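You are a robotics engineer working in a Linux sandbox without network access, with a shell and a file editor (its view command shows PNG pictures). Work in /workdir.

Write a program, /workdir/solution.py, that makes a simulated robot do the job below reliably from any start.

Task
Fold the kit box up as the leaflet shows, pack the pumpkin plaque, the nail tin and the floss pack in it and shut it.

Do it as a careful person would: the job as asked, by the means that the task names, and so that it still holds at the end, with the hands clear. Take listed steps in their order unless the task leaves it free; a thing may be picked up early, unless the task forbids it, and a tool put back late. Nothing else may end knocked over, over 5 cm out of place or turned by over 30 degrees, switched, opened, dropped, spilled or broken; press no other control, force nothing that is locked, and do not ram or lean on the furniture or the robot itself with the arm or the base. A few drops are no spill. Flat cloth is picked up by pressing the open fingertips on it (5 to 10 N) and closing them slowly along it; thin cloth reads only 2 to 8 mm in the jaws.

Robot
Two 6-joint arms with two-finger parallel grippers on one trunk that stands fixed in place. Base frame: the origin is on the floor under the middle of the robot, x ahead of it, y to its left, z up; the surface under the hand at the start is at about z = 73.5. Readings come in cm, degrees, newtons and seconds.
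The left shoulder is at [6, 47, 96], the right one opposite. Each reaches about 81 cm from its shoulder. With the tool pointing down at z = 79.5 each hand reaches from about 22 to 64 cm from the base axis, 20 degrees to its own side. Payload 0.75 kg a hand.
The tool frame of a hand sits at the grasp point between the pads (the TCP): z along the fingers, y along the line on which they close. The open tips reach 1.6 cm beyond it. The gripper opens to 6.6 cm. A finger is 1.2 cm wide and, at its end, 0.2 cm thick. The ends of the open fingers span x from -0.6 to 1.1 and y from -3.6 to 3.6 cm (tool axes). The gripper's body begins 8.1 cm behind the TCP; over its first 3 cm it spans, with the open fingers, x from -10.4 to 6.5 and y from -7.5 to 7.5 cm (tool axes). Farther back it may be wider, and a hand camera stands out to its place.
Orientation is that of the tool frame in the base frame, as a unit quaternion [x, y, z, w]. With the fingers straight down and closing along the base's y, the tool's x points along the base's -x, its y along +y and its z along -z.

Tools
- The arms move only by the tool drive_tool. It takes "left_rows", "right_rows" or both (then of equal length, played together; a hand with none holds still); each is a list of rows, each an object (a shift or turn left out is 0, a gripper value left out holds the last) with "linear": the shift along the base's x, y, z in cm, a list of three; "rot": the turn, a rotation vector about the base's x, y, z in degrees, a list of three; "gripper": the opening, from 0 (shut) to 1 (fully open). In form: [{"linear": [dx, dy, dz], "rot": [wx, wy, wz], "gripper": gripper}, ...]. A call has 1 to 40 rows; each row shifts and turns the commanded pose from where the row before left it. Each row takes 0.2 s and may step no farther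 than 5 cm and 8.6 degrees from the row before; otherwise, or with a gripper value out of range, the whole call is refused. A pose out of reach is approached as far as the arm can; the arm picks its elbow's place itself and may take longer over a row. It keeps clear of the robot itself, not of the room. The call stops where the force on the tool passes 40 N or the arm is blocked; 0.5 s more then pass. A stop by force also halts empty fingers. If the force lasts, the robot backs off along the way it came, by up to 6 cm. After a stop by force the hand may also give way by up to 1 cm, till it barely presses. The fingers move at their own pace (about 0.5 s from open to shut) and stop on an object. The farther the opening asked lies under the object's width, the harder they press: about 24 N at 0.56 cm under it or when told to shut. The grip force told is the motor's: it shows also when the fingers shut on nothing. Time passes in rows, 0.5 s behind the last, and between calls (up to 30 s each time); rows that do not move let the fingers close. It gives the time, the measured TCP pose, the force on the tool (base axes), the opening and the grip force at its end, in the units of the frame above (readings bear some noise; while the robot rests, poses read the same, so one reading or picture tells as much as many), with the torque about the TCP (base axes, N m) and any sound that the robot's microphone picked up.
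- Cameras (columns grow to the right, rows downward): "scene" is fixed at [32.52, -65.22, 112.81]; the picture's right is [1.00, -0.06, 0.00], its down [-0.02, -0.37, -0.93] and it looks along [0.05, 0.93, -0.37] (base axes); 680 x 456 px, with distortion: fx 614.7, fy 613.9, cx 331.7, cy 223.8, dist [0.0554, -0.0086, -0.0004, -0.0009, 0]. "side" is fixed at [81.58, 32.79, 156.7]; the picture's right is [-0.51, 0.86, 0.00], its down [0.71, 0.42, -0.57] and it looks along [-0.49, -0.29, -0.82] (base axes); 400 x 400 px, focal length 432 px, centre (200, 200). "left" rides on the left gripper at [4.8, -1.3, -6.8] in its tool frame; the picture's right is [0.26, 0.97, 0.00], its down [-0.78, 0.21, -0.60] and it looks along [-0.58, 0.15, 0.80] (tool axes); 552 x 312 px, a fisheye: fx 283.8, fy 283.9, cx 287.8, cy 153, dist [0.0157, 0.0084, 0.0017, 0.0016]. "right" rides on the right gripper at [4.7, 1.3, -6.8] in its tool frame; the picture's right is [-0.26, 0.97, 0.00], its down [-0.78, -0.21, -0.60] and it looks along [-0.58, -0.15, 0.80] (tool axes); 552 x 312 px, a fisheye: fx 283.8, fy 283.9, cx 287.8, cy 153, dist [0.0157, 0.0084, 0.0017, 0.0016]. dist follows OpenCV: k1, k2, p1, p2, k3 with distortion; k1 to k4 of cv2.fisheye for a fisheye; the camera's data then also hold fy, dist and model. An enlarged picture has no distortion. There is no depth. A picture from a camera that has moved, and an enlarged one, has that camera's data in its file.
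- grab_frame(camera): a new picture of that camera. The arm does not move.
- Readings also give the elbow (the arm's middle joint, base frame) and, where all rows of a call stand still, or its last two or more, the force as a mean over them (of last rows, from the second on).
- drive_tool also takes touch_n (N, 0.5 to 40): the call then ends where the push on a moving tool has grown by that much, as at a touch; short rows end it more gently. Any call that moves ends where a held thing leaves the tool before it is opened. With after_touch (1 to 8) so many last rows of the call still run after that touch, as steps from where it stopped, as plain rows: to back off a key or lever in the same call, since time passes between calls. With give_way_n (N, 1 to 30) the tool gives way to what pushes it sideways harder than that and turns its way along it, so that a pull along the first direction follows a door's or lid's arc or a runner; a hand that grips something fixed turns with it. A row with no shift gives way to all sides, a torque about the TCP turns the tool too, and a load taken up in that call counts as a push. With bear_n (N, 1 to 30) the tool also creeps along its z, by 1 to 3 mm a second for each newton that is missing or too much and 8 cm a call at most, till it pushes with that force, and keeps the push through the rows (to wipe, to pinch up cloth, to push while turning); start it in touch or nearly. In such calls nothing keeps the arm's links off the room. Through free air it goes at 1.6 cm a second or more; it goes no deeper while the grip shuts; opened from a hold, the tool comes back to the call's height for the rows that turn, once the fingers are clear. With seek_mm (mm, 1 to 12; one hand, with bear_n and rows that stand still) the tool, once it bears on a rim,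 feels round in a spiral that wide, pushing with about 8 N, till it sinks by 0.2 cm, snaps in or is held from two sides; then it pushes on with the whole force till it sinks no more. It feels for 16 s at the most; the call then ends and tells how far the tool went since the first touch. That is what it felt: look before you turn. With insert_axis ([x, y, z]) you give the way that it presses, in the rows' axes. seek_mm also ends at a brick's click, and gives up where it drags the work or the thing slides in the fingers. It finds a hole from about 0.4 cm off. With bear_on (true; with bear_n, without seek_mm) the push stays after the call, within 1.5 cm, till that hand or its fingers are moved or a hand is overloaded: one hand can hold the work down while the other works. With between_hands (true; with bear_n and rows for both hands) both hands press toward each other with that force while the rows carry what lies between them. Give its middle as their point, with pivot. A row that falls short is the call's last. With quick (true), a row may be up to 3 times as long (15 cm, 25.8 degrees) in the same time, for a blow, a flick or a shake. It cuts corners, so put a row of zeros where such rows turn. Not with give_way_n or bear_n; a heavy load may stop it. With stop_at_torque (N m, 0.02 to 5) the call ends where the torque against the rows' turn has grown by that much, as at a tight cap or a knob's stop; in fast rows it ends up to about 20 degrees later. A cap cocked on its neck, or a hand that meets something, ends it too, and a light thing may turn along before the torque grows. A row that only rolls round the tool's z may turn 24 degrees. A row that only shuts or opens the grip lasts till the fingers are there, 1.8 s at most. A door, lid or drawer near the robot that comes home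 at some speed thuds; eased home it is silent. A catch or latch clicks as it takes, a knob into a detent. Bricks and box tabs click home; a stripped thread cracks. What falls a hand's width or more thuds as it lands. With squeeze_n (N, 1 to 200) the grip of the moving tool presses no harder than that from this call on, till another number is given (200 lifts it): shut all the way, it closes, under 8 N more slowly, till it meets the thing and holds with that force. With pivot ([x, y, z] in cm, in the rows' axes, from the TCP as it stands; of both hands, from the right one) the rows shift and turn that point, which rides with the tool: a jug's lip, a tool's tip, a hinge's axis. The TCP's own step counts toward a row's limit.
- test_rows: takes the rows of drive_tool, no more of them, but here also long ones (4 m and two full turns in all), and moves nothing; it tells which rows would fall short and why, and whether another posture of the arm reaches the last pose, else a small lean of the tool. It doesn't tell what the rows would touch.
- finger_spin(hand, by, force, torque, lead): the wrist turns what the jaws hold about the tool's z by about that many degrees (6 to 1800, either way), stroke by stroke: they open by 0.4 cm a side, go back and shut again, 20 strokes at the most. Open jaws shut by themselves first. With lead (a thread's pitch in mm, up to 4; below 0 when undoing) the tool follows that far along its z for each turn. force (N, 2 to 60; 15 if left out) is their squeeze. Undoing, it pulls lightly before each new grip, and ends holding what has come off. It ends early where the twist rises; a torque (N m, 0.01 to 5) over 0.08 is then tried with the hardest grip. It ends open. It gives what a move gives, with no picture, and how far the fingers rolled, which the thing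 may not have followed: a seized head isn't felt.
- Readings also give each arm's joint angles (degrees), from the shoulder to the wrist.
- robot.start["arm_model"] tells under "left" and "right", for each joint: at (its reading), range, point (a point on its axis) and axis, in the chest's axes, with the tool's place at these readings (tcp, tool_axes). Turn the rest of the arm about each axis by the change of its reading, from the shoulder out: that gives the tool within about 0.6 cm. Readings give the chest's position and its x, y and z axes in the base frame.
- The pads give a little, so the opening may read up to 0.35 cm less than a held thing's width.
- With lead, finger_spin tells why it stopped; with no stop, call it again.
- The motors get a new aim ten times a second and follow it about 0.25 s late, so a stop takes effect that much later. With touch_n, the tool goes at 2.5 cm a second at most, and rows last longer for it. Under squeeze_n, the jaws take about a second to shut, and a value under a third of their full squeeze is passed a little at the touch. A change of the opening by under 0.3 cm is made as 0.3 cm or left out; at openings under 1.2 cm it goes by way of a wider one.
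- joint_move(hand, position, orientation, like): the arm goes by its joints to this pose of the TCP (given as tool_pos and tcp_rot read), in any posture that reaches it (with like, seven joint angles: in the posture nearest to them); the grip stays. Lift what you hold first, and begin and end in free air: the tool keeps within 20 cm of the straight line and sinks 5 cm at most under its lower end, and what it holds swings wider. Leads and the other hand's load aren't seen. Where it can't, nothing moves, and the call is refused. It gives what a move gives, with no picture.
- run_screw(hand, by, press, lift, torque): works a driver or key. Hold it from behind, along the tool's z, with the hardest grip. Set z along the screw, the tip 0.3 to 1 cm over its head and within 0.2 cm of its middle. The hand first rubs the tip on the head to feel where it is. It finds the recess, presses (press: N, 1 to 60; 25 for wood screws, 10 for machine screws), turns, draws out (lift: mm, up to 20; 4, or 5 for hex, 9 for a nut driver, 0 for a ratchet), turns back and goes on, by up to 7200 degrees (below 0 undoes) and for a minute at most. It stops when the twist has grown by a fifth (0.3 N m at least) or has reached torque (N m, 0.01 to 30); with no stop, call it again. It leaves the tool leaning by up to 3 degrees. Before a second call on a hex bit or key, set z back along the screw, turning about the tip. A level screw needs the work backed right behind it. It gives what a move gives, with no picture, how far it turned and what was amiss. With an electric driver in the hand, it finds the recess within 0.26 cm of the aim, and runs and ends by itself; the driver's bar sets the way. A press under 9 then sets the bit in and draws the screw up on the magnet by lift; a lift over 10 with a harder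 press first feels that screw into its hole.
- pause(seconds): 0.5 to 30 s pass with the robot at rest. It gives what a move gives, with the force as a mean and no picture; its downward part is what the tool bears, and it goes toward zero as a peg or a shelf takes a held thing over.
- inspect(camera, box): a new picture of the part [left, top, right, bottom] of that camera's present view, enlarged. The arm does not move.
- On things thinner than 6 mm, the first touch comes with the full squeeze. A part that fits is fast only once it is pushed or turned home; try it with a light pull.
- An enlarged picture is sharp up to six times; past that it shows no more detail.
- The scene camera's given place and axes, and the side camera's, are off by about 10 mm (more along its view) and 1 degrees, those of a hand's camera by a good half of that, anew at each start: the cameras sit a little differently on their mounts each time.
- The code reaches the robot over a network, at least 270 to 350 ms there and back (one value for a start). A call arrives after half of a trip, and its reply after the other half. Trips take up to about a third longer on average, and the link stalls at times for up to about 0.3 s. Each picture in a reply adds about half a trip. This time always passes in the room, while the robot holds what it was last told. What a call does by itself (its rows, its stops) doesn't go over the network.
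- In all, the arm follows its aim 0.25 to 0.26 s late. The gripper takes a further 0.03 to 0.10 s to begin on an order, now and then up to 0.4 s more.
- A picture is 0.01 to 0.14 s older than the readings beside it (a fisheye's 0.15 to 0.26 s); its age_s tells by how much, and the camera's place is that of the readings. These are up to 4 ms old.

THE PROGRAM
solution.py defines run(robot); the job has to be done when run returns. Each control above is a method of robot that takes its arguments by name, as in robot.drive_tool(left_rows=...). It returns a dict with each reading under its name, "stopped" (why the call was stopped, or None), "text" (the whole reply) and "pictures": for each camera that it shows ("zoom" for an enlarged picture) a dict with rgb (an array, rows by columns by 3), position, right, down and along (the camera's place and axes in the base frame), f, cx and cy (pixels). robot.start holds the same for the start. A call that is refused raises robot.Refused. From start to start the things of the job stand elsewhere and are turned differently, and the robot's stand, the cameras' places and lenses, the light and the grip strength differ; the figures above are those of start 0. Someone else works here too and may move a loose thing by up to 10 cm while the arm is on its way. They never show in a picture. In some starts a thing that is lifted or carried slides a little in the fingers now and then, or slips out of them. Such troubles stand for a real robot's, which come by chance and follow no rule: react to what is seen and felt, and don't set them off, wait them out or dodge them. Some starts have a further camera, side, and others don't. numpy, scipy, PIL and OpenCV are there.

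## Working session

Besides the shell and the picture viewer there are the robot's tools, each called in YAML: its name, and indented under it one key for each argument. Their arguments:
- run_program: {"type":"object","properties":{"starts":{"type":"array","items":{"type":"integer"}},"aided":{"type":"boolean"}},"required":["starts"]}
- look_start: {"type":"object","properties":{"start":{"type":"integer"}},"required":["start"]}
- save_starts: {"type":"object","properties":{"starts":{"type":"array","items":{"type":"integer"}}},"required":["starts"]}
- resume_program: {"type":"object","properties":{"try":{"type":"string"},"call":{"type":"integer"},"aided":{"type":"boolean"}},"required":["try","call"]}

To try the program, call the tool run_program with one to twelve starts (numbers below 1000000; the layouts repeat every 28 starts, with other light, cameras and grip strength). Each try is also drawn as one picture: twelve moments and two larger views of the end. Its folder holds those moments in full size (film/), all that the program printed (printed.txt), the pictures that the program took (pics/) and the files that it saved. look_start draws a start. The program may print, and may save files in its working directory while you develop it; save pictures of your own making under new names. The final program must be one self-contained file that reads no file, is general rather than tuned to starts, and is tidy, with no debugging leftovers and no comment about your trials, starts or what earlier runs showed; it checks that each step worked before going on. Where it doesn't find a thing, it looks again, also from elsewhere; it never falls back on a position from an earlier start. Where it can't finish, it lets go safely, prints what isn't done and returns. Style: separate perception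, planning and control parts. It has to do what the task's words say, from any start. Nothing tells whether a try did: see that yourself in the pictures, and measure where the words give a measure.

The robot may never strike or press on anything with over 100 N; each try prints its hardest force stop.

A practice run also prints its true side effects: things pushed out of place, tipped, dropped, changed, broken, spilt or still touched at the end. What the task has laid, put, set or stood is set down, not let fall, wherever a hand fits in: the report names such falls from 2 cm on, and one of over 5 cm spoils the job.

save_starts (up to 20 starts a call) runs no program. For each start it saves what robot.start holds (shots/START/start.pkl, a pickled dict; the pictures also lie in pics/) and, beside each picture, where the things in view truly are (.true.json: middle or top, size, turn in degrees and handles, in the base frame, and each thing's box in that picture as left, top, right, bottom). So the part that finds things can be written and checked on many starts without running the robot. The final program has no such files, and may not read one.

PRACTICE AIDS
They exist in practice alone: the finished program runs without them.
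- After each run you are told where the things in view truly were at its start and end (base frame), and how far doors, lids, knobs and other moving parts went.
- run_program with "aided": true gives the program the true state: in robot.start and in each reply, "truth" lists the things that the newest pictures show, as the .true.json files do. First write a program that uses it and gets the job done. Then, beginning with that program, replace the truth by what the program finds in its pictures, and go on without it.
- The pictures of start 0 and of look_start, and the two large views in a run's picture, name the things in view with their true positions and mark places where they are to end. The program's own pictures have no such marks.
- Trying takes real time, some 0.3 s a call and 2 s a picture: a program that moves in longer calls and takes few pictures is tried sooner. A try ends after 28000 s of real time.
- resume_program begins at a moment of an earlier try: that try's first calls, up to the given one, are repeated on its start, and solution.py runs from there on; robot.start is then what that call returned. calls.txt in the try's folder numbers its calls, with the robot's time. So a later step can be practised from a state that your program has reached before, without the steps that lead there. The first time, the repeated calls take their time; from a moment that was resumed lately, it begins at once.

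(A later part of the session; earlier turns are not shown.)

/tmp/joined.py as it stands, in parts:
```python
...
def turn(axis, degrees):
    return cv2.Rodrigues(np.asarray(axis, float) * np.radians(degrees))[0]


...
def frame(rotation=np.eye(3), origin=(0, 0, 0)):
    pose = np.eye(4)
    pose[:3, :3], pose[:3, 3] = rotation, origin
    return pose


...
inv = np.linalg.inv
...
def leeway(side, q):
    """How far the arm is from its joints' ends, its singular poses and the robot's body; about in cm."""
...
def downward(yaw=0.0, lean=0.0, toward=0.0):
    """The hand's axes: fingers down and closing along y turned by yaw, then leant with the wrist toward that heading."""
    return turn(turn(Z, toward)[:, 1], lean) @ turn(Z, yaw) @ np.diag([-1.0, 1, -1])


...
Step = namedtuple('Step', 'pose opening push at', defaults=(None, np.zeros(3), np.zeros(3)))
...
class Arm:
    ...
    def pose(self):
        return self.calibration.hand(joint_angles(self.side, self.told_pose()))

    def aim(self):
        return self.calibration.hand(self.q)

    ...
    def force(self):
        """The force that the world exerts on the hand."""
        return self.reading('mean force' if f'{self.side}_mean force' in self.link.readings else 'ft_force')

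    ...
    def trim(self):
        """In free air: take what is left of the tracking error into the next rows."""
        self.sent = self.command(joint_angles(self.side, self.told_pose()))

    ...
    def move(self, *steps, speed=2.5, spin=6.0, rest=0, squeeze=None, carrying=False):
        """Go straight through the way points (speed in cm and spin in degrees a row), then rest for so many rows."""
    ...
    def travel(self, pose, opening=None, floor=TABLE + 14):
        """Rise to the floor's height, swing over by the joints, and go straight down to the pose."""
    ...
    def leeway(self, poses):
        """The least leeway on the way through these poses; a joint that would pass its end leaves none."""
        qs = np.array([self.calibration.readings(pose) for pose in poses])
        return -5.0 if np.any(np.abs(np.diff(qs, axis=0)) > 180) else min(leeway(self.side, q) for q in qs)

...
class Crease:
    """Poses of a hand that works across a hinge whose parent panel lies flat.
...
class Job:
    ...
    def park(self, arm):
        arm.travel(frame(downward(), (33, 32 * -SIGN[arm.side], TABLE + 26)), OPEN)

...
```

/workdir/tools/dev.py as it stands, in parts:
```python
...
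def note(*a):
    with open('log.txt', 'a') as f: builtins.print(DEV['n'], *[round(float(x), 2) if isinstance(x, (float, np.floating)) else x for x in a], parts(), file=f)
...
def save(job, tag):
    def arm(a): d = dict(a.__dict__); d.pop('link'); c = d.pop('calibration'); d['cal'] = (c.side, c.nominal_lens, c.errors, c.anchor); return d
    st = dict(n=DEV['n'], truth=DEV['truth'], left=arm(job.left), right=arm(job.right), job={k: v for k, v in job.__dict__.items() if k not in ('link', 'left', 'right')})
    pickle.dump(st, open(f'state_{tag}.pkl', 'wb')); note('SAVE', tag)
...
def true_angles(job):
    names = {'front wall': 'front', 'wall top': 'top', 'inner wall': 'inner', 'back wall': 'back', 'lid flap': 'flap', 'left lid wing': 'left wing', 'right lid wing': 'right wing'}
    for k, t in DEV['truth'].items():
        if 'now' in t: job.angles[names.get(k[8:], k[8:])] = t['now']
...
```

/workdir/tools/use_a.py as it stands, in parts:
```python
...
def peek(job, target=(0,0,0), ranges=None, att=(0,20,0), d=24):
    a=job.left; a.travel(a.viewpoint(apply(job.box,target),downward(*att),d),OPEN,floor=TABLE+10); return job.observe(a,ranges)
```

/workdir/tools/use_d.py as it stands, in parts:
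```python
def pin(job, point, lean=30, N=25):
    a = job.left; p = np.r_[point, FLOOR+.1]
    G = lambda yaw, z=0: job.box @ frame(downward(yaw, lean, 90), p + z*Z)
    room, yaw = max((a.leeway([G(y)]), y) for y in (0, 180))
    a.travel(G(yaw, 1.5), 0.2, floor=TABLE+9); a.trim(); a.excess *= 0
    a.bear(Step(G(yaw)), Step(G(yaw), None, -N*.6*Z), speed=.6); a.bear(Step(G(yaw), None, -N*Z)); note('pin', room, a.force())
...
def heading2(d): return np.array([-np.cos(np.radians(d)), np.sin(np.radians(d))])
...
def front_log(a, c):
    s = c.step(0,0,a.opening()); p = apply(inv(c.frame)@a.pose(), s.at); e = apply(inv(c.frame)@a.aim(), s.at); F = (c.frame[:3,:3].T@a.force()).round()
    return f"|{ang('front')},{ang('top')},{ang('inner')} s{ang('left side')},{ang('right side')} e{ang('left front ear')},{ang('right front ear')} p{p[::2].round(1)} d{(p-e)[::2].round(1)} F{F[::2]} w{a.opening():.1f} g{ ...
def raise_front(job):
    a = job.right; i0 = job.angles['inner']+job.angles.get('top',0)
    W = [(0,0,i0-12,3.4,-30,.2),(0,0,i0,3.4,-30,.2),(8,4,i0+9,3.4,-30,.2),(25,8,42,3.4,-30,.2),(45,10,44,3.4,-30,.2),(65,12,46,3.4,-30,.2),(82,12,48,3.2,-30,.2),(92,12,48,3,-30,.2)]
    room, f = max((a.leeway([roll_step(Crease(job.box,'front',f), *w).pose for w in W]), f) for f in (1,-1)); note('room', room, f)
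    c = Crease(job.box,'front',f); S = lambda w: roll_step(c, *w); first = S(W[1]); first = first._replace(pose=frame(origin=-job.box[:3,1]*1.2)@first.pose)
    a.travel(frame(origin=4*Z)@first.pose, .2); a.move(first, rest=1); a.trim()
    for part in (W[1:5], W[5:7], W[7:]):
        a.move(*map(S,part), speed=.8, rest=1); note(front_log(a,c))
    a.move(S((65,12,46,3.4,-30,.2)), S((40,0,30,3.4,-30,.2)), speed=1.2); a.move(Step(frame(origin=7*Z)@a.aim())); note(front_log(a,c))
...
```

```bash
cd /workdir && Q='.be' tools/lg 1 'seen' | sed -E '/^[0-9]+ \|/s/ ls=.*$//'; ls runs/060*/pics
```

```text
== 060_start16
458 |90,60,120 s88,88 e90,90 p [-6.25 -6.59 5.23] e [-0.2 0.6 -0.6] [0.7 0.6 0.5] F [0 -0 4] w 0.0 26.0 [31.6,10.6 -9 t1
459 |90,60,120 s88,88 e90,90 p [-6.34 -6.35 4.75] e [-0.3 0.8 -0.8] [0.9 0.9 1 ] F [-1 1 14] w 0.0 25.9 [31.6,10.5 -9
460 |90,60,120 s88,88 e90,90 p [-6.23 -6.23 4.54] e [-0.2 0.9 -0.9] [0.9 0.9 0.9] F [2 -2 21] w 0.0 26.4 [31.5,10.6 -9
466 |90,60,119 s88,88 e90,90 p [-6.29 -6.47 5.13] e [-0.3 0.5 -0.7] [1.1 0.8 0.4] F [0 -0 1] w 0.0 26.0 [31.6,10.6 -9
467 |90,60,120 s88,88 e90,90 p [-6.38 -6.23 4.75] e [-0.4 0.7 -0.7] [1.1 1 0.6] F [-2 2 18] w 0.0 25.7 [31.6,10.6 -9
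468 |90,60,119 s88,88 e90,90 p [-6.37 -6.23 4.76] e [-0.4 0.7 -0.7] [1.4 0.7 0.6] F [-1 1 23] w 0.0 26.0 [31.6,10.6 -9
474 |90,60,119 s88,88 e90,90 p [-6.19 -6.13 5.16] e [-0.2 0.6 -0.6] [1 0.4 0.5] F [0 -1 2] w 0.0 25.5 [31.6,10.6 -9
475 |90,60,119 s88,88 e90,90 p [-6.25 -5.79 4.59] e [-0.2 1 -0.9] [1.3 0.8 0.8] F [1 -1 11] w 0.0 25.2 [31.6,10.6 -9
476 |90,60,119 s88,88 e90,90 p [-6.22 -5.78 4.55] e [-0.2 1 -0.9] [1.3 0.8 0.8] F [2 -1 20] w 0.0 26.2 [31.6,10.6 -9
480 |88,46,101 s88,88 e89,89 p[2.4 2.7] d[0.4 1 ] F[2 0] w3.0 g0 [31.6,10.0 -9
528_left.json
528_left.png
537_left.json
537_left.png
545_left.json
545_left.png
```

```bash
cd /workdir
python3 - <<'E'
s=open('tools/use_d.py').read()
s=s[:s.index('def raise_front(job):')]
s+='''def tipstep(c, along, x, z, lean, fx=0, fz=0):
    return Step(c.frame@frame(turn(Y,lean)@downward(-90*c.flip),(x,-along,z)), 0, c.frame[:3,:3]@(fx,0,-fz))
def tiplog(a,c): return f"{(inv(c.frame)@a.pose())[[0,2],3].round(1)} F{(c.frame[:3,:3].T@a.force()).round()[::2]}"
def lock_front(job, xr=3, xl=-3.5):
    a, b = job.right, job.left; i0 = job.angles['inner']
    def on(front, top, inner, r, lean, fx=0, fz=0):
        way = front+top+inner; E = 5.31*heading2(front) + .68*heading2(front+top) + 4.98*heading2(way)
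        flank = max(way, 114+lean); return (*(E - (4.98-r)*heading2(flank) + .35*heading2(flank-90)), lean, fx, fz)
    W = [on(0,0,i0-12,3.4,-30), on(0,0,i0,3.4,-30), on(8,4,i0+9,3.4,-30), on(25,8,48,3.3,-32,2), on(45,9,52,3.2,-37,3), on(65,9,52,3,-43,4), on(85,9,52,2.6,-48,4,2), (2.4,6.4,-50,4,5), (2.1,5.6,-50,4,10), (2.0,5.5,-50,4,18)]
    room, f = max((a.leeway([tipstep(Crease(job.box,'front',f), xr, *w).pose for w in W]), f) for f in (1,-1)); c = Crease(job.box,'front',f)
    V = [(4.6,8,38,0,0),(4.4,4.6,38,0,3),(4.05,3.6,38,-2,4),(3.1,2.55,38,-4,4),(1.85,1.85,38,-6,3),(1.0,1.5,38,-8,3)]
    room2, f2 = max((b.leeway([tipstep(Crease(job.box,'front',f), xl, *w).pose for w in V]), f) for f in (1,-1)); d = Crease(job.box,'front',f2); note('room', room, f, room2, f2)
    R = lambda w: tipstep(c, xr, *w); L = lambda w: tipstep(d, xl, *w); log = lambda: note(front_log(a,c).split(' p')[0], 'R', tiplog(a,c), 'L', tiplog(b,c))
    first = R(W[1]); first = first._replace(pose=frame(origin=-job.box[:3,1]*1.2)@first.pose)
    a.travel(frame(origin=4*Z)@first.pose, 0); a.move(first, rest=1); a.trim()
    for part in (W[1:6], W[6:7], W[7:8], W[8:9], W[9:]): a.move(*map(R,part), speed=.8, rest=1); log()
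    p = b.aim(); b.move(Step(p), Step(frame(origin=2*Z)@p), L((8.5,8,38)), L(V[0]), rest=1); b.trim(); log(); save(job,'held')
    for w in V[1:]: b.move(L(w), speed=.6, rest=1); log()
    for N in (24,30): a.move(R((2.2,5.1,-50,5,N)), rest=2); log()
    b.move(L((1.0,1.2,38,-12,9)), rest=2); log()
    b.move(L((1.2,1.5,38)), *[L(w[:3]) for w in V[-2::-1]], L((8,10,38))); log()
    a.move(R((2.1,5.5,-50)), R((1.5,7.5,-50)), R((-3,11,-45))); log()
'''
open('tools/use_d.py','w').write(s)
E
cat > tools/e.py <<'E'
def experiment(job):
    pin(job,(-1,1),35); lock_front(job); true_angles(job); job.park(job.right); peek(job); save(job,'front')
E
python3 tools/mk.py 056 ready
```

```text
/workdir/runs/056_start16/state_ready.pkl call 420
```

resume_program:
  try: "056_start16"
  call: 420
  aided: true

```text
start 16: the program ran to its end; ended at 993 s after 24 calls; force stops 0; side effects: none; picture: runs/061_start16/film.png
truly, at the start (base frame, cm): kit box middle [35.7, 11.0, 73.6], turned 5.0 degrees; pumpkin plaque middle [47.9, -13.1, 74.3], turned -20.0 degrees; kit box inside top [35.7, 11.2, 73.8], turned 5.0 degrees; nail tin middle [25.0, -16.9, 74.3], turned -88.0 degrees; floss pack middle [33.8, -16.2, 74.3], turned 161.0 degrees; kit box left side middle [25.4, 10.2, 73.6], turned to -0.0 degrees (shut 90.0, open 0.0); kit box front wall middle [36.5, 0.7, 73.6], turned to -0.0 degrees (shut 90.0, open 0.0); kit box back wall middle [34.8, 21.3, 73.6], turned to -0.0 degrees (shut 90.0, open 0.0); string pin middle [30.8, -23.6, 75.9], turned -90.0 degrees; kit box right side middle [46.0, 11.9, 73.6], turned to -0.0 degrees (shut 90.0, open 0.0); string pin middle [26.8, -23.6, 75.9], turned -90.0 degrees; kit box left front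 ear middle [26.3, -0.1, 73.6], turned to -0.0 degrees (shut 90.0, open 0.0); string pin middle [34.8, -23.6, 75.9], turned -90.0 degrees; kit box wall top middle [36.8, -2.2, 73.6], turned to -0.0 degrees (shut 90.0, open 0.0); kit box left back ear middle [24.6, 20.4, 73.6], turned to 0.0 degrees (shut 90.0, open 0.0); string pin middle [38.8, -23.6, 75.9], turned -90.0 degrees
truly, at the end (base frame, cm): kit box middle [36.1, 17.9, 73.6], turned 9.0 degrees; pumpkin plaque middle [47.9, -13.1, 74.3], turned -20.0 degrees; kit box inside top [36.1, 18.0, 73.8], turned 9.0 degrees; nail tin middle [25.0, -16.9, 74.3], turned -88.0 degrees; floss pack middle [33.8, -16.2, 74.3], turned 161.0 degrees; kit box left side middle [28.4, 16.6, 76.3], turned to 85.0 degrees (shut 90.0, open 0.0); kit box left front ear middle [32.4, 10.0, 76.5], turned to 94.1 degrees (shut 90.0, open 0.0); kit box inner wall middle [38.1, 6.2, 79.8], turned to 66.1 degrees (shut 90.0, open 0.0); kit box right front ear middle [42.1, 11.5, 76.5], turned to 91.2 degrees (shut 90.0, open 0.0); kit box left back ear middle [29.4, 25.6, 76.5], turned to 60.0 degrees (shut 90.0, open 0.0); kit box right side middle [43.8, 19.2, 76.3], turned to 86.8 degrees (shut 90.0, open 0.0); kit box front wall middle [37.8, 8.2, 75.2], turned to 36.8 degrees (shut 90.0, open 0.0); kit box wall top middle [38.1, 5.8, 77.0], turned to 1.3 degrees (shut 90.0, open 0.0); kit box right back ear middle [39.7, 26.7, 76.5], turned to 75.0 degrees (shut 90.0, open 0.0); kit box back wall middle [34.4, 28.0, 73.6], turned to -0.0 degrees (shut 90.0, open 0.0); string pin middle [34.8, -28.4, 75.9], turned -90.0 degrees
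truly, parts that move: kit box left side turns from 90 (shut) to 0 (open) degrees: -0 at the start, -0 to 91.3 on the way, 85 at the end; kit box front wall turns from 90 (shut) to 0 (open) degrees: -0 at the start, -0 to 70.9 on the way, 36.8 at the end; kit box back wall turns from 90 (shut) to 0 (open) degrees: -0 at the start, -0.1 to -0 on the way, -0 at the end; kit box right side turns from 90 (shut) to 0 (open) degrees: -0 at the start, -0 to 91.1 on the way, 86.8 at the end; kit box left front ear turns from 90 (shut) to 0 (open) degrees: -0 at the start, -0 to 170.2 on the way, 94.1 at the end; kit box wall top turns from 90 (shut) to 0 (open) degrees: -0 at the start, -0 to 11.7 on the way, 1.3 at the end; kit box left back ear turns from 90 (shut) to 0 (open) degrees: 0 at the start, 0 to 60 on the way, 60 at the end; kit box right front ear turns from 90 (shut) to 0 (open) degrees: 75.8 at the start, 75.5 to 162.9 on the way, 91.2 at the end
```

```bash
cd /workdir && Q='.be' tools/lg 1 'seen' | sed -E '/^[0-9]+ \|/s/ ls=.*$//'
```

```text
== 061_start16
423 pin 6.26 [1.1 -1.6 24.5] [36.3,18.5 -4 ls=83 rs=87 lfe=92 rfe=91 iw=31]
423 room 3.1 1 5.54 1 [36.3,18.5 -4 ls=83 rs=87 lfe=92 rfe=91 iw=31]
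426 |58,10,61 s83,87 e92,91 R [-0.3 8.7] F[-5 2] L [8.8 0.2] F[-1 27] [36.3,18.5 -4
427 |71,11,67 s83,87 e92,91 R [2 8.1] F[-3 3] L [8.8 0.2] F[-1 25] [36.3,18.5 -4
428 |70,12,94 s83,87 e92,91 R [2.8 6.2] F[-4 4] L [8.8 0.2] F[-2 26] [36.3,18.5 -4
429 |66,12,108 s90,90 e92,90 R [2.7 5.3] F[2 5] L [8.8 0.2] F[-2 27] [36.3,18.5 -4
430 |66,11,109 s90,90 e92,90 R [2.7 5.2] F[4 15] L [8.8 0.2] F[-2 24] [36.3,18.5 -4
431 |66,10,109 s90,90 e93,91 R [2.7 5.2] F[6 14] L [4.7 8 ] F[2 1] [36.3,18.5 -4
431 SAVE held [36.3,18.5 -4 ls=90 fw=66 rs=90 lfe=93 wt=10 rfe=91 iw=109]
432 |66,10,110 s90,90 e92,90 R [2.7 5.2] F[7 14] L [4.5 4.3] F[1 2] [36.3,18.5 -4
433 |66,10,110 s90,90 e91,89 R [2.7 5.2] F[7 15] L [3.7 3.4] F[2 2] [36.3,18.5 -4
434 |66,10,110 s90,90 e91,89 R [2.7 5.2] F[5 15] L [2.4 2.5] F[3 2] [36.3,18.5 -4
435 |66,8,111 s90,90 e92,90 R [2.6 5 ] F[-1 16] L [1.1 2 ] F[6 2] [35.6,17.6 2
436 |67,8,111 s91,90 e94,92 R [2.5 5 ] F[-5 18] L [0.6 1.6] F[12 5] [35.4,17.3 6
437 |67,8,111 s91,91 e96,94 R [2.5 5 ] F[-9 24] L [0.6 1.6] F[11 4] [35.3,17.3 6
438 |68,8,111 s91,91 e97,94 R [2.5 4.9] F[-3 30] L [0.6 1.5] F[10 2] [35.3,17.2 6
439 |68,8,112 s91,91 e97,95 R [2.5 4.9] F[-5 30] L [0.4 1.1] F[13 5] [35.2,17.2 7
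440 |69,8,112 s91,91 e98,95 R [2.5 4.9] F[4 24] L [7.6 10.2] F[-1 -2] [35.2,17.1 7
441 |37,1,66 s85,87 e94,91 R [-2.9 10.8] F[5 -3] L [7.7 10.2] F[-2 -2] [36.1,17.9 9
444 SAVE front [36.1,17.9 9 ls=85 fw=37 rs=87 lfe=94 rfe=91 iw=66]
```

```bash
cd /workdir && python3 - <<'E'
s=open('tools/use_d.py').read()
a=s.index("    W = [on(0,0,i0-12"); b=s.index("    room, f = max((a.leeway([tipstep")
s=s[:a]+'''    U = [on(0,0,i0,3.4,-30), on(8,4,i0+9,3.4,-30), on(25,8,48,3.3,-30,2), on(45,9,52,3.3,-30,3), on(68,9,52,3.3,-30,3), on(45,3,i0,3.3,-32), on(15,0,i0,3.3,-40)]
    W = [on(15,0,i0,1,-50), on(35,0,i0,1,-50), on(55,2,i0+2,1,-50,2), on(75,3,i0+4,1,-50,2), on(91,4,i0+6,1,-50,3,1), (1.6,6.5,-50,3,4), (2.0,5.8,-50,3,8), (2.0,5.5,-50,3,18)]
'''+s[b:]
s=s.replace("for w in W]), f)","for w in U+W]), f)").replace("first = R(W[1])","first = R(U[0])")
s=s.replace("for part in (W[1:6], W[6:7], W[7:8], W[8:9], W[9:]):","for part in (U[:5], U[5:]+W[:1], W[1:4], W[4:5], W[5:6], W[6:7], W[7:]):")
open('tools/use_d.py','w').write(s)
E
python3 tools/mk.py 056 ready
```

```text
/workdir/runs/056_start16/state_ready.pkl call 420
```

resume_program:
  try: "056_start16"
  call: 420
  aided: true

```text
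start 16: the program ran to its end; ended at 1001 s after 26 calls; force stops 0; side effects: none; picture: runs/062_start16/film.png
truly, at the start (base frame, cm): kit box middle [35.7, 11.0, 73.6], turned 5.0 degrees; pumpkin plaque middle [47.9, -13.1, 74.3], turned -20.0 degrees; kit box inside top [35.7, 11.2, 73.8], turned 5.0 degrees; nail tin middle [25.0, -16.9, 74.3], turned -88.0 degrees; floss pack middle [33.8, -16.2, 74.3], turned 161.0 degrees; kit box left side middle [25.4, 10.2, 73.6], turned to -0.0 degrees (shut 90.0, open 0.0); kit box front wall middle [36.5, 0.7, 73.6], turned to -0.0 degrees (shut 90.0, open 0.0); kit box back wall middle [34.8, 21.3, 73.6], turned to -0.0 degrees (shut 90.0, open 0.0); string pin middle [30.8, -23.6, 75.9], turned -90.0 degrees; kit box right side middle [46.0, 11.9, 73.6], turned to -0.0 degrees (shut 90.0, open 0.0); string pin middle [26.8, -23.6, 75.9], turned -90.0 degrees; kit box left front ear middle [26.3, -0.1, 73.6], turned to -0.0 degrees (shut 90.0, open 0.0); string pin middle [34.8, -23.6, 75.9], turned -90.0 degrees; kit box wall top middle [36.8, -2.2, 73.6], turned to -0.0 degrees (shut 90.0, open 0.0); kit box left back ear middle [24.6, 20.4, 73.6], turned to 0.0 degrees (shut 90.0, open 0.0); string pin middle [38.8, -23.6, 75.9], turned -90.0 degrees
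truly, at the end (base frame, cm): kit box middle [34.1, 16.7, 73.6], turned 14.0 degrees; pumpkin plaque middle [47.9, -13.1, 74.3], turned -20.0 degrees; kit box inside top [34.1, 16.9, 73.8], turned 14.0 degrees; nail tin middle [25.0, -16.9, 74.3], turned -88.0 degrees; floss pack middle [33.8, -16.2, 74.3], turned 161.0 degrees; kit box inner wall middle [36.0, 8.8, 79.2], turned to 57.1 degrees (shut 90.0, open 0.0); kit box right side middle [41.7, 18.5, 76.3], turned to 86.8 degrees (shut 90.0, open 0.0); kit box left side middle [26.5, 14.9, 76.3], turned to 85.1 degrees (shut 90.0, open 0.0); kit box wall top middle [36.6, 6.2, 78.2], turned to 55.9 degrees (shut 90.0, open 0.0); kit box left front ear middle [31.0, 8.3, 76.5], turned to 87.6 degrees (shut 90.0, open 0.0); kit box right front ear middle [40.6, 10.6, 76.5], turned to 88.0 degrees (shut 90.0, open 0.0); kit box right back ear middle [37.1, 25.7, 76.5], turned to 75.1 degrees (shut 90.0, open 0.0); kit box left back ear middle [26.9, 24.0, 76.5], turned to 60.0 degrees (shut 90.0, open 0.0); kit box front wall middle [36.3, 7.7, 75.7], turned to 51.9 degrees (shut 90.0, open 0.0); kit box back wall middle [31.7, 26.8, 73.6], turned to 0.0 degrees (shut 90.0, open 0.0); string pin middle [34.8, -28.4, 75.9], turned -90.0 degrees
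truly, parts that move: kit box left side turns from 90 (shut) to 0 (open) degrees: -0 at the start, -0 to 90 on the way, 85.1 at the end; kit box front wall turns from 90 (shut) to 0 (open) degrees: -0 at the start, -0 to 91.1 on the way, 51.9 at the end; kit box back wall turns from 90 (shut) to 0 (open) degrees: -0 at the start, -0.2 to -0 on the way, 0 at the end; kit box right side turns from 90 (shut) to 0 (open) degrees: -0 at the start, -0 to 90 on the way, 86.8 at the end; kit box left front ear turns from 90 (shut) to 0 (open) degrees: -0 at the start, -0 to 96.7 on the way, 87.6 at the end; kit box wall top turns from 90 (shut) to 0 (open) degrees: -0 at the start, -0 to 96.7 on the way, 55.9 at the end; kit box left back ear turns from 90 (shut) to 0 (open) degrees: 0 at the start, 0 to 60 on the way, 60 at the end; kit box right front ear turns from 90 (shut) to 0 (open) degrees: 91 at the start, 88 to 106.1 on the way, 88 at the end
```

```bash
cd /workdir && Q='.be' tools/lg 1 'seen' | sed -E '/^[0-9]+ \|/s/ ls=.*$//'
```

```text
== 062_start16
423 pin 6.26 [0.7 -1.5 20.7] [36.3,18.5 -4 ls=83 rs=87 lfe=92 rfe=91 iw=31]
423 room 3.12 1 5.54 1 [36.3,18.5 -4 ls=83 rs=87 lfe=92 rfe=91 iw=31]
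426 |63,10,56 s83,87 e92,91 R [-0 8.8] F[-6 2] L [8.8 0.2] F[-2 23] [36.3,18.5 -4
427 |29,1,33 s83,87 e92,91 R [-7.7 1.1] F[-1 0] L [8.8 0.2] F[-1 23] [36.3,18.5 -4
428 |74,3,36 s83,87 e92,91 R [-1.2 7 ] F[-5 2] L [8.8 0.2] F[-1 22] [36.3,18.5 -4
429 |90,3,36 s83,87 e92,91 R [0.8 7.1] F[-5 3] L [8.8 0.2] F[-1 23] [36.3,18.5 -4
430 |91,14,58 s83,86 e97,105 R [1.6 6.5] F[-9 7] L [8.8 0.2] F[-1 23] [36.3,18.5 -4
431 |91,25,72 s83,86 e97,106 R [2 5.9] F[-4 8] L [8.8 0.2] F[-1 21] [36.3,18.5 -4
432 |91,26,83 s83,86 e94,100 R [2 5.5] F[-2 20] L [8.8 0.2] F[-3 20] [36.3,18.5 -4
433 |91,28,81 s83,86 e94,96 R [2 5.5] F[-2 19] L [4.7 8 ] F[2 0] [36.3,18.5 -4
433 SAVE held [36.3,18.5 -4 ls=83 fw=91 rs=86 lfe=94 wt=28 rfe=96 iw=81]
434 |90,30,81 s83,86 e94,92 R [2.1 5.5] F[-2 17] L [4.6 4.5] F[1 3] [36.3,18.5 -4
435 |89,39,85 s84,86 e91,91 R [2.1 5.5] F[-1 17] L [4.1 3.6] F[4 3] [36.3,18.5 -4
436 |89,41,100 s85,86 e89,90 R [2 5.4] F[-5 19] L [3.2 2.6] F[8 6] [36.3,18.5 -4
437 |90,46,104 s86,86 e90,90 R [2 5.3] F[-1 17] L [1.3 2.1] F[6 3] [35.0,17.6 6
438 |90,50,105 s87,87 e91,91 R [2 5.3] F[-1 16] L [0 1.9] F[6 4] [34.3,16.9 12
439 |89,87,73 s89,89 e90,90 R [2.1 4.9] F[-5 23] L [-0.6 1.8] F[3 2] [34.3,16.9 12
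440 |89,96,63 s90,90 e90,90 R [2.1 4.8] F[2 24] L [-0.6 1.8] F[2 2] [34.3,16.9 12
441 |89,96,64 s90,90 e90,90 R [2 4.8] F[-5 28] L [-0.9 1.3] F[7 4] [34.1,16.7 13
442 |89,97,63 s90,90 e90,90 R [2 4.8] F[-1 32] L [7.8 10.2] F[-2 -2] [34.1,16.7 13
443 |52,56,57 s85,87 e88,88 R [-2.9 10.6] F[3 -3] L [7.8 10.2] F[-2 -2] [34.1,16.7 14
446 SAVE front [34.1,16.7 14 ls=85 fw=52 rs=87 lfe=88 wt=56 rfe=88 iw=57]
```

```bash
cd /workdir; ls; wc -l src/*.py tools/*.py
```

```text
notes
pics
runs
shots
solution.py
src
start0
tools
   50 src/a_geom.py
   86 src/b_model.py
   53 src/c_view.py
  153 src/d_fit.py
  161 src/e_arm.py
  164 src/g_ctrl.py
   50 src/h_crease.py
   67 src/k_job.py
   17 tools/an1.py
   20 tools/an2.py
   25 tools/cam.py
   54 tools/dev.py
    2 tools/e.py
   49 tools/e0.py
   21 tools/e_old030.py
   38 tools/f1.py
   14 tools/f2.py
   26 tools/f3.py
   13 tools/f4.py
   67 tools/f5.py
   20 tools/f6.py
   15 tools/f7.py
   10 tools/f8.py
   19 tools/f9.py
   29 tools/lay.py
    6 tools/lib.py
    8 tools/mk.py
   10 tools/mont.py
   61 tools/use_a.py
   52 tools/use_b.py
   23 tools/use_c.py
   43 tools/use_d.py
   78 tools/x0.py
   87 tools/x1.py
   99 tools/x2.py
 1690 total
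```

```bash
cd /workdir; cat src/a_geom.py src/b_model.py src/c_view.py
```

```text
import re
from collections import namedtuple

import cv2
import numpy as np
from scipy.ndimage import gaussian_filter1d
from scipy.spatial.transform import Rotation

# ---------------------------------------------------------------- geometry
X, Y, Z = np.eye(3)
TABLE = 73.5


def turn(axis, degrees):
    return cv2.Rodrigues(np.asarray(axis, float) * np.radians(degrees))[0]


def rotvec(matrix):
    return Rotation.from_matrix(matrix).as_rotvec(degrees=True)


def frame(rotation=np.eye(3), origin=(0, 0, 0)):
    pose = np.eye(4)
    pose[:3, :3], pose[:3, 3] = rotation, origin
    return pose


def twist(six):
    """The frame given by a shift (cm) and a rotation vector (degrees)."""
    return frame(turn(six[3:], 1.0), six[:3])


def untwist(pose):
    return np.r_[pose[:3, 3], rotvec(pose[:3, :3])]


def about(point, axis, degrees):
    rotation = turn(axis, degrees)
    return frame(rotation, point - rotation @ point)


def apply(pose, points):
    return np.asarray(points, float) @ pose[:3, :3].T + pose[:3, 3]


def unit(vectors):
    return vectors / (np.linalg.norm(vectors, axis=-1, keepdims=True) + 1e-12)


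inv = np.linalg.inv


# ---------------------------------------------------------------- the kit box
# Box frame: origin in the middle of the base, at half the card's thickness; y points to the lid.
HALF_CARD = 0.15


class Panel:
    """A stiff piece of the blank; hinge, outward direction and outline are given for the flat blank."""

    def __init__(self, parent, hinge, outward, outline):
        self.parent = parent
        self.hinge, self.outward = np.r_[hinge, 0.0], np.r_[outward, 0.0]
        self.axis = np.cross(self.outward, Z)
        corners = np.array(outline, float)
        if cv2.contourArea(corners.astype(np.float32), True) < 0:
            corners = corners[::-1]
        self.corners = corners
        self.depth = np.max((corners - hinge) @ outward)

    def holds(self, xy):
        a, b = self.corners, np.roll(self.corners, -1, 0)
        x, y = xy[:, :1], xy[:, 1:2]
        crossing = a[:, 0] + (y - a[:, 1]) * (b[:, 0] - a[:, 0]) / (b[:, 1] - a[:, 1] + 1e-12)
        return (((a[:, 1] > y) != (b[:, 1] > y)) & (x < crossing)).sum(1) % 2 == 1


def mirrored(half):
    return half + [(-x, y) for x, y in half[::-1]]


def make_panels():
    panels = {
        'base': Panel(None, (0, 0), (1, 0), mirrored([(7.65, -7.65), (7.65, 7.65)])),
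        'front': Panel('base', (0, -7.65), (0, -1), mirrored([(7.8, -7.65), (7.8, -12.96)])),
        'top': Panel('front', (0, -12.96), (0, -1), mirrored([(7.35, -12.96), (7.33, -13.64)])),
        'inner': Panel('top', (0, -13.64), (0, -1), mirrored(
            [(7.33, -13.64), (7.08, -18.62), (5.99, -18.62), (5.7, -18.9), (2.7, -18.9), (2.4, -18.62)])),
        'back': Panel('base', (0, 7.65), (0, 1), mirrored([(7.67, 7.65), (7.67, 12.95)])),
        'lid': Panel('back', (0, 12.95), (0, 1), mirrored([(7.28, 12.95), (7.28, 27.2)])),
        'flap': Panel('lid', (0, 27.2), (0, 1), mirrored([(6.72, 27.2), (5.6, 31.62)])),
    }
    side = [(7.65, -7.35), (12.97, -7.35), (12.97, 7.35), (7.65, 7.35)]
    ear = [(8.0, 7.35), (12.78, 7.35), (12.78, 11.2), (11.8, 13.21), (8.0, 13.21)]
    wing = [(7.28, 13.44), (8.12, 13.62), (8.96, 14.15), (9.93, 15.18), (10.88, 16.62), (11.73, 18.32),
            (11.73, 24.75), (7.28, 26.48)]
    for name, s in (('left', -1), ('right', 1)):
        panels[name + ' side'] = Panel('base', (7.65 * s, 0), (s, 0), np.multiply(side, (s, 1)))
        panels[name + ' wing'] = Panel('lid', (7.14 * s, 21.5), (s, 0), np.multiply(wing, (s, 1)))
        for end, t in (('front', -1), ('back', 1)):
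            panels[f'{name} {end} ear'] = Panel(name + ' side', (12.8 * s, 7.35 * t), (0, t), np.multiply(ear, (s, t)))
    return panels


PANELS = make_panels()
SLOTS = [Panel('base', (0, 0), (1, 0), np.multiply([(2.36, -7.23), (6.04, -7.23), (6.04, -6.77), (2.36, -6.77)], (s, 1)))
         for s in (-1, 1)]


def panel_frames(angles):
    """For each panel, the frame that takes its flat coordinates to the box frame."""
    frames = {}
    for name, panel in PANELS.items():
        frames[name] = np.eye(4) if panel.parent is None else (
            frames[panel.parent] @ about(panel.hinge, panel.axis, angles.get(name, 0.0)))
    return frames


def cut_edges(spacing=0.4):
    """Points along the card's cut edges: panel number, flat position, outward normal."""
    owners, points, normals = [], [], []
    outlines = list(enumerate(p.corners for p in PANELS.values())) + [(0, slot.corners[::-1]) for slot in SLOTS]
    for owner, corners in outlines:
        for a, b in zip(corners, np.roll(corners, -1, 0)):
            count = int(np.linalg.norm(b - a) / spacing)
            xy = a + np.outer((np.arange(count) + 0.5) / max(count, 1), b - a)
            normal = unit(np.array([b[1] - a[1], a[0] - b[0]]))
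            beyond = xy + 0.12 * normal
            free = ~np.any([p.holds(beyond) for p in PANELS.values()], 0) | np.any([s.holds(beyond) for s in SLOTS], 0)
            owners += [owner] * free.sum()
            points += [np.r_[p, 0] for p in xy[free]]
            normals += [np.r_[normal, 0]] * free.sum()
    return np.array(owners), np.array(points), np.array(normals)


EDGE_OWNER, EDGE_POINT, EDGE_NORMAL = cut_edges()


# ---------------------------------------------------------------- perception: pictures
class View:
    """A picture with its lens model; pose takes camera coordinates to the base frame, as the robot tells it."""

    def __init__(self, picture):
        self.rgb = np.asarray(picture['rgb'], np.float32)
        self.pose = frame(np.column_stack([picture[k] for k in ('right', 'down', 'along')]), picture['position'])
        self.focal = np.array([picture['f'], picture.get('fy', picture['f'])])
        self.centre = np.array([picture['cx'], picture['cy']])
        self.fisheye = picture.get('model') == 'fisheye'
        self.dist = np.array(picture.get('dist', np.zeros(5)), float)
        self.size = np.array(self.rgb.shape[1::-1])
        self.hidden = np.zeros(self.rgb.shape[:2], np.uint8)

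    def pixels(self, points):
        x, y, z = np.moveaxis(points, -1, 0)
        k = self.dist
        if self.fisheye:
            r = np.hypot(x, y) + 1e-9
            t = np.minimum(np.arctan2(r, z), 1.5)
            scale = t * np.polyval([k[3], k[2], k[1], k[0], 1], t * t) / r
        else:
            z = np.maximum(z, 1e-3)
            scale = np.polyval([k[4], k[1], k[0], 1], np.minimum((x * x + y * y) / (z * z), 1)) / z
        return np.stack([x * scale, y * scale], -1) * self.focal + self.centre

    def rays(self, pixels):
        flat = (np.asarray(pixels, float) - self.centre) / self.focal
        r = np.linalg.norm(flat, axis=-1, keepdims=True) + 1e-9
        k, t = self.dist, r
        terms = [k[3], k[2], k[1], k[0], 1] if self.fisheye else [k[4], k[1], k[0], 1]
        for _ in range(8):
            t = r / np.polyval(terms, t * t)
        t = t if self.fisheye else np.arctan(t)
        return np.concatenate([flat / r * np.sin(t), np.cos(t)], -1)

    def sees(self, pixels, margin=3):
        inside = np.all((pixels >= margin) & (pixels <= self.size - 1 - margin), -1)
        u, v = np.moveaxis(np.clip(pixels, 0, self.size - 1).round().astype(int), -1, 0)
        return inside & (self.hidden[v, u] == 0)

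    def sample(self, pixels):
        if pixels.size == 0:
            return np.zeros(pixels.shape[:-1] + (3,), np.float32)
        return cv2.remap(self.rgb, pixels.astype(np.float32), None, cv2.INTER_LINEAR, borderMode=cv2.BORDER_REPLICATE)

    def hide(self, points, margin=5):
        """Leave out the part of the picture that the hull of these points (camera coordinates) covers."""
        hull = cv2.convexHull(self.pixels(points).round().astype(np.int32))
        cv2.fillConvexPoly(self.hidden, hull, 1)
        cv2.polylines(self.hidden, [hull], True, 1, 2 * margin)
```

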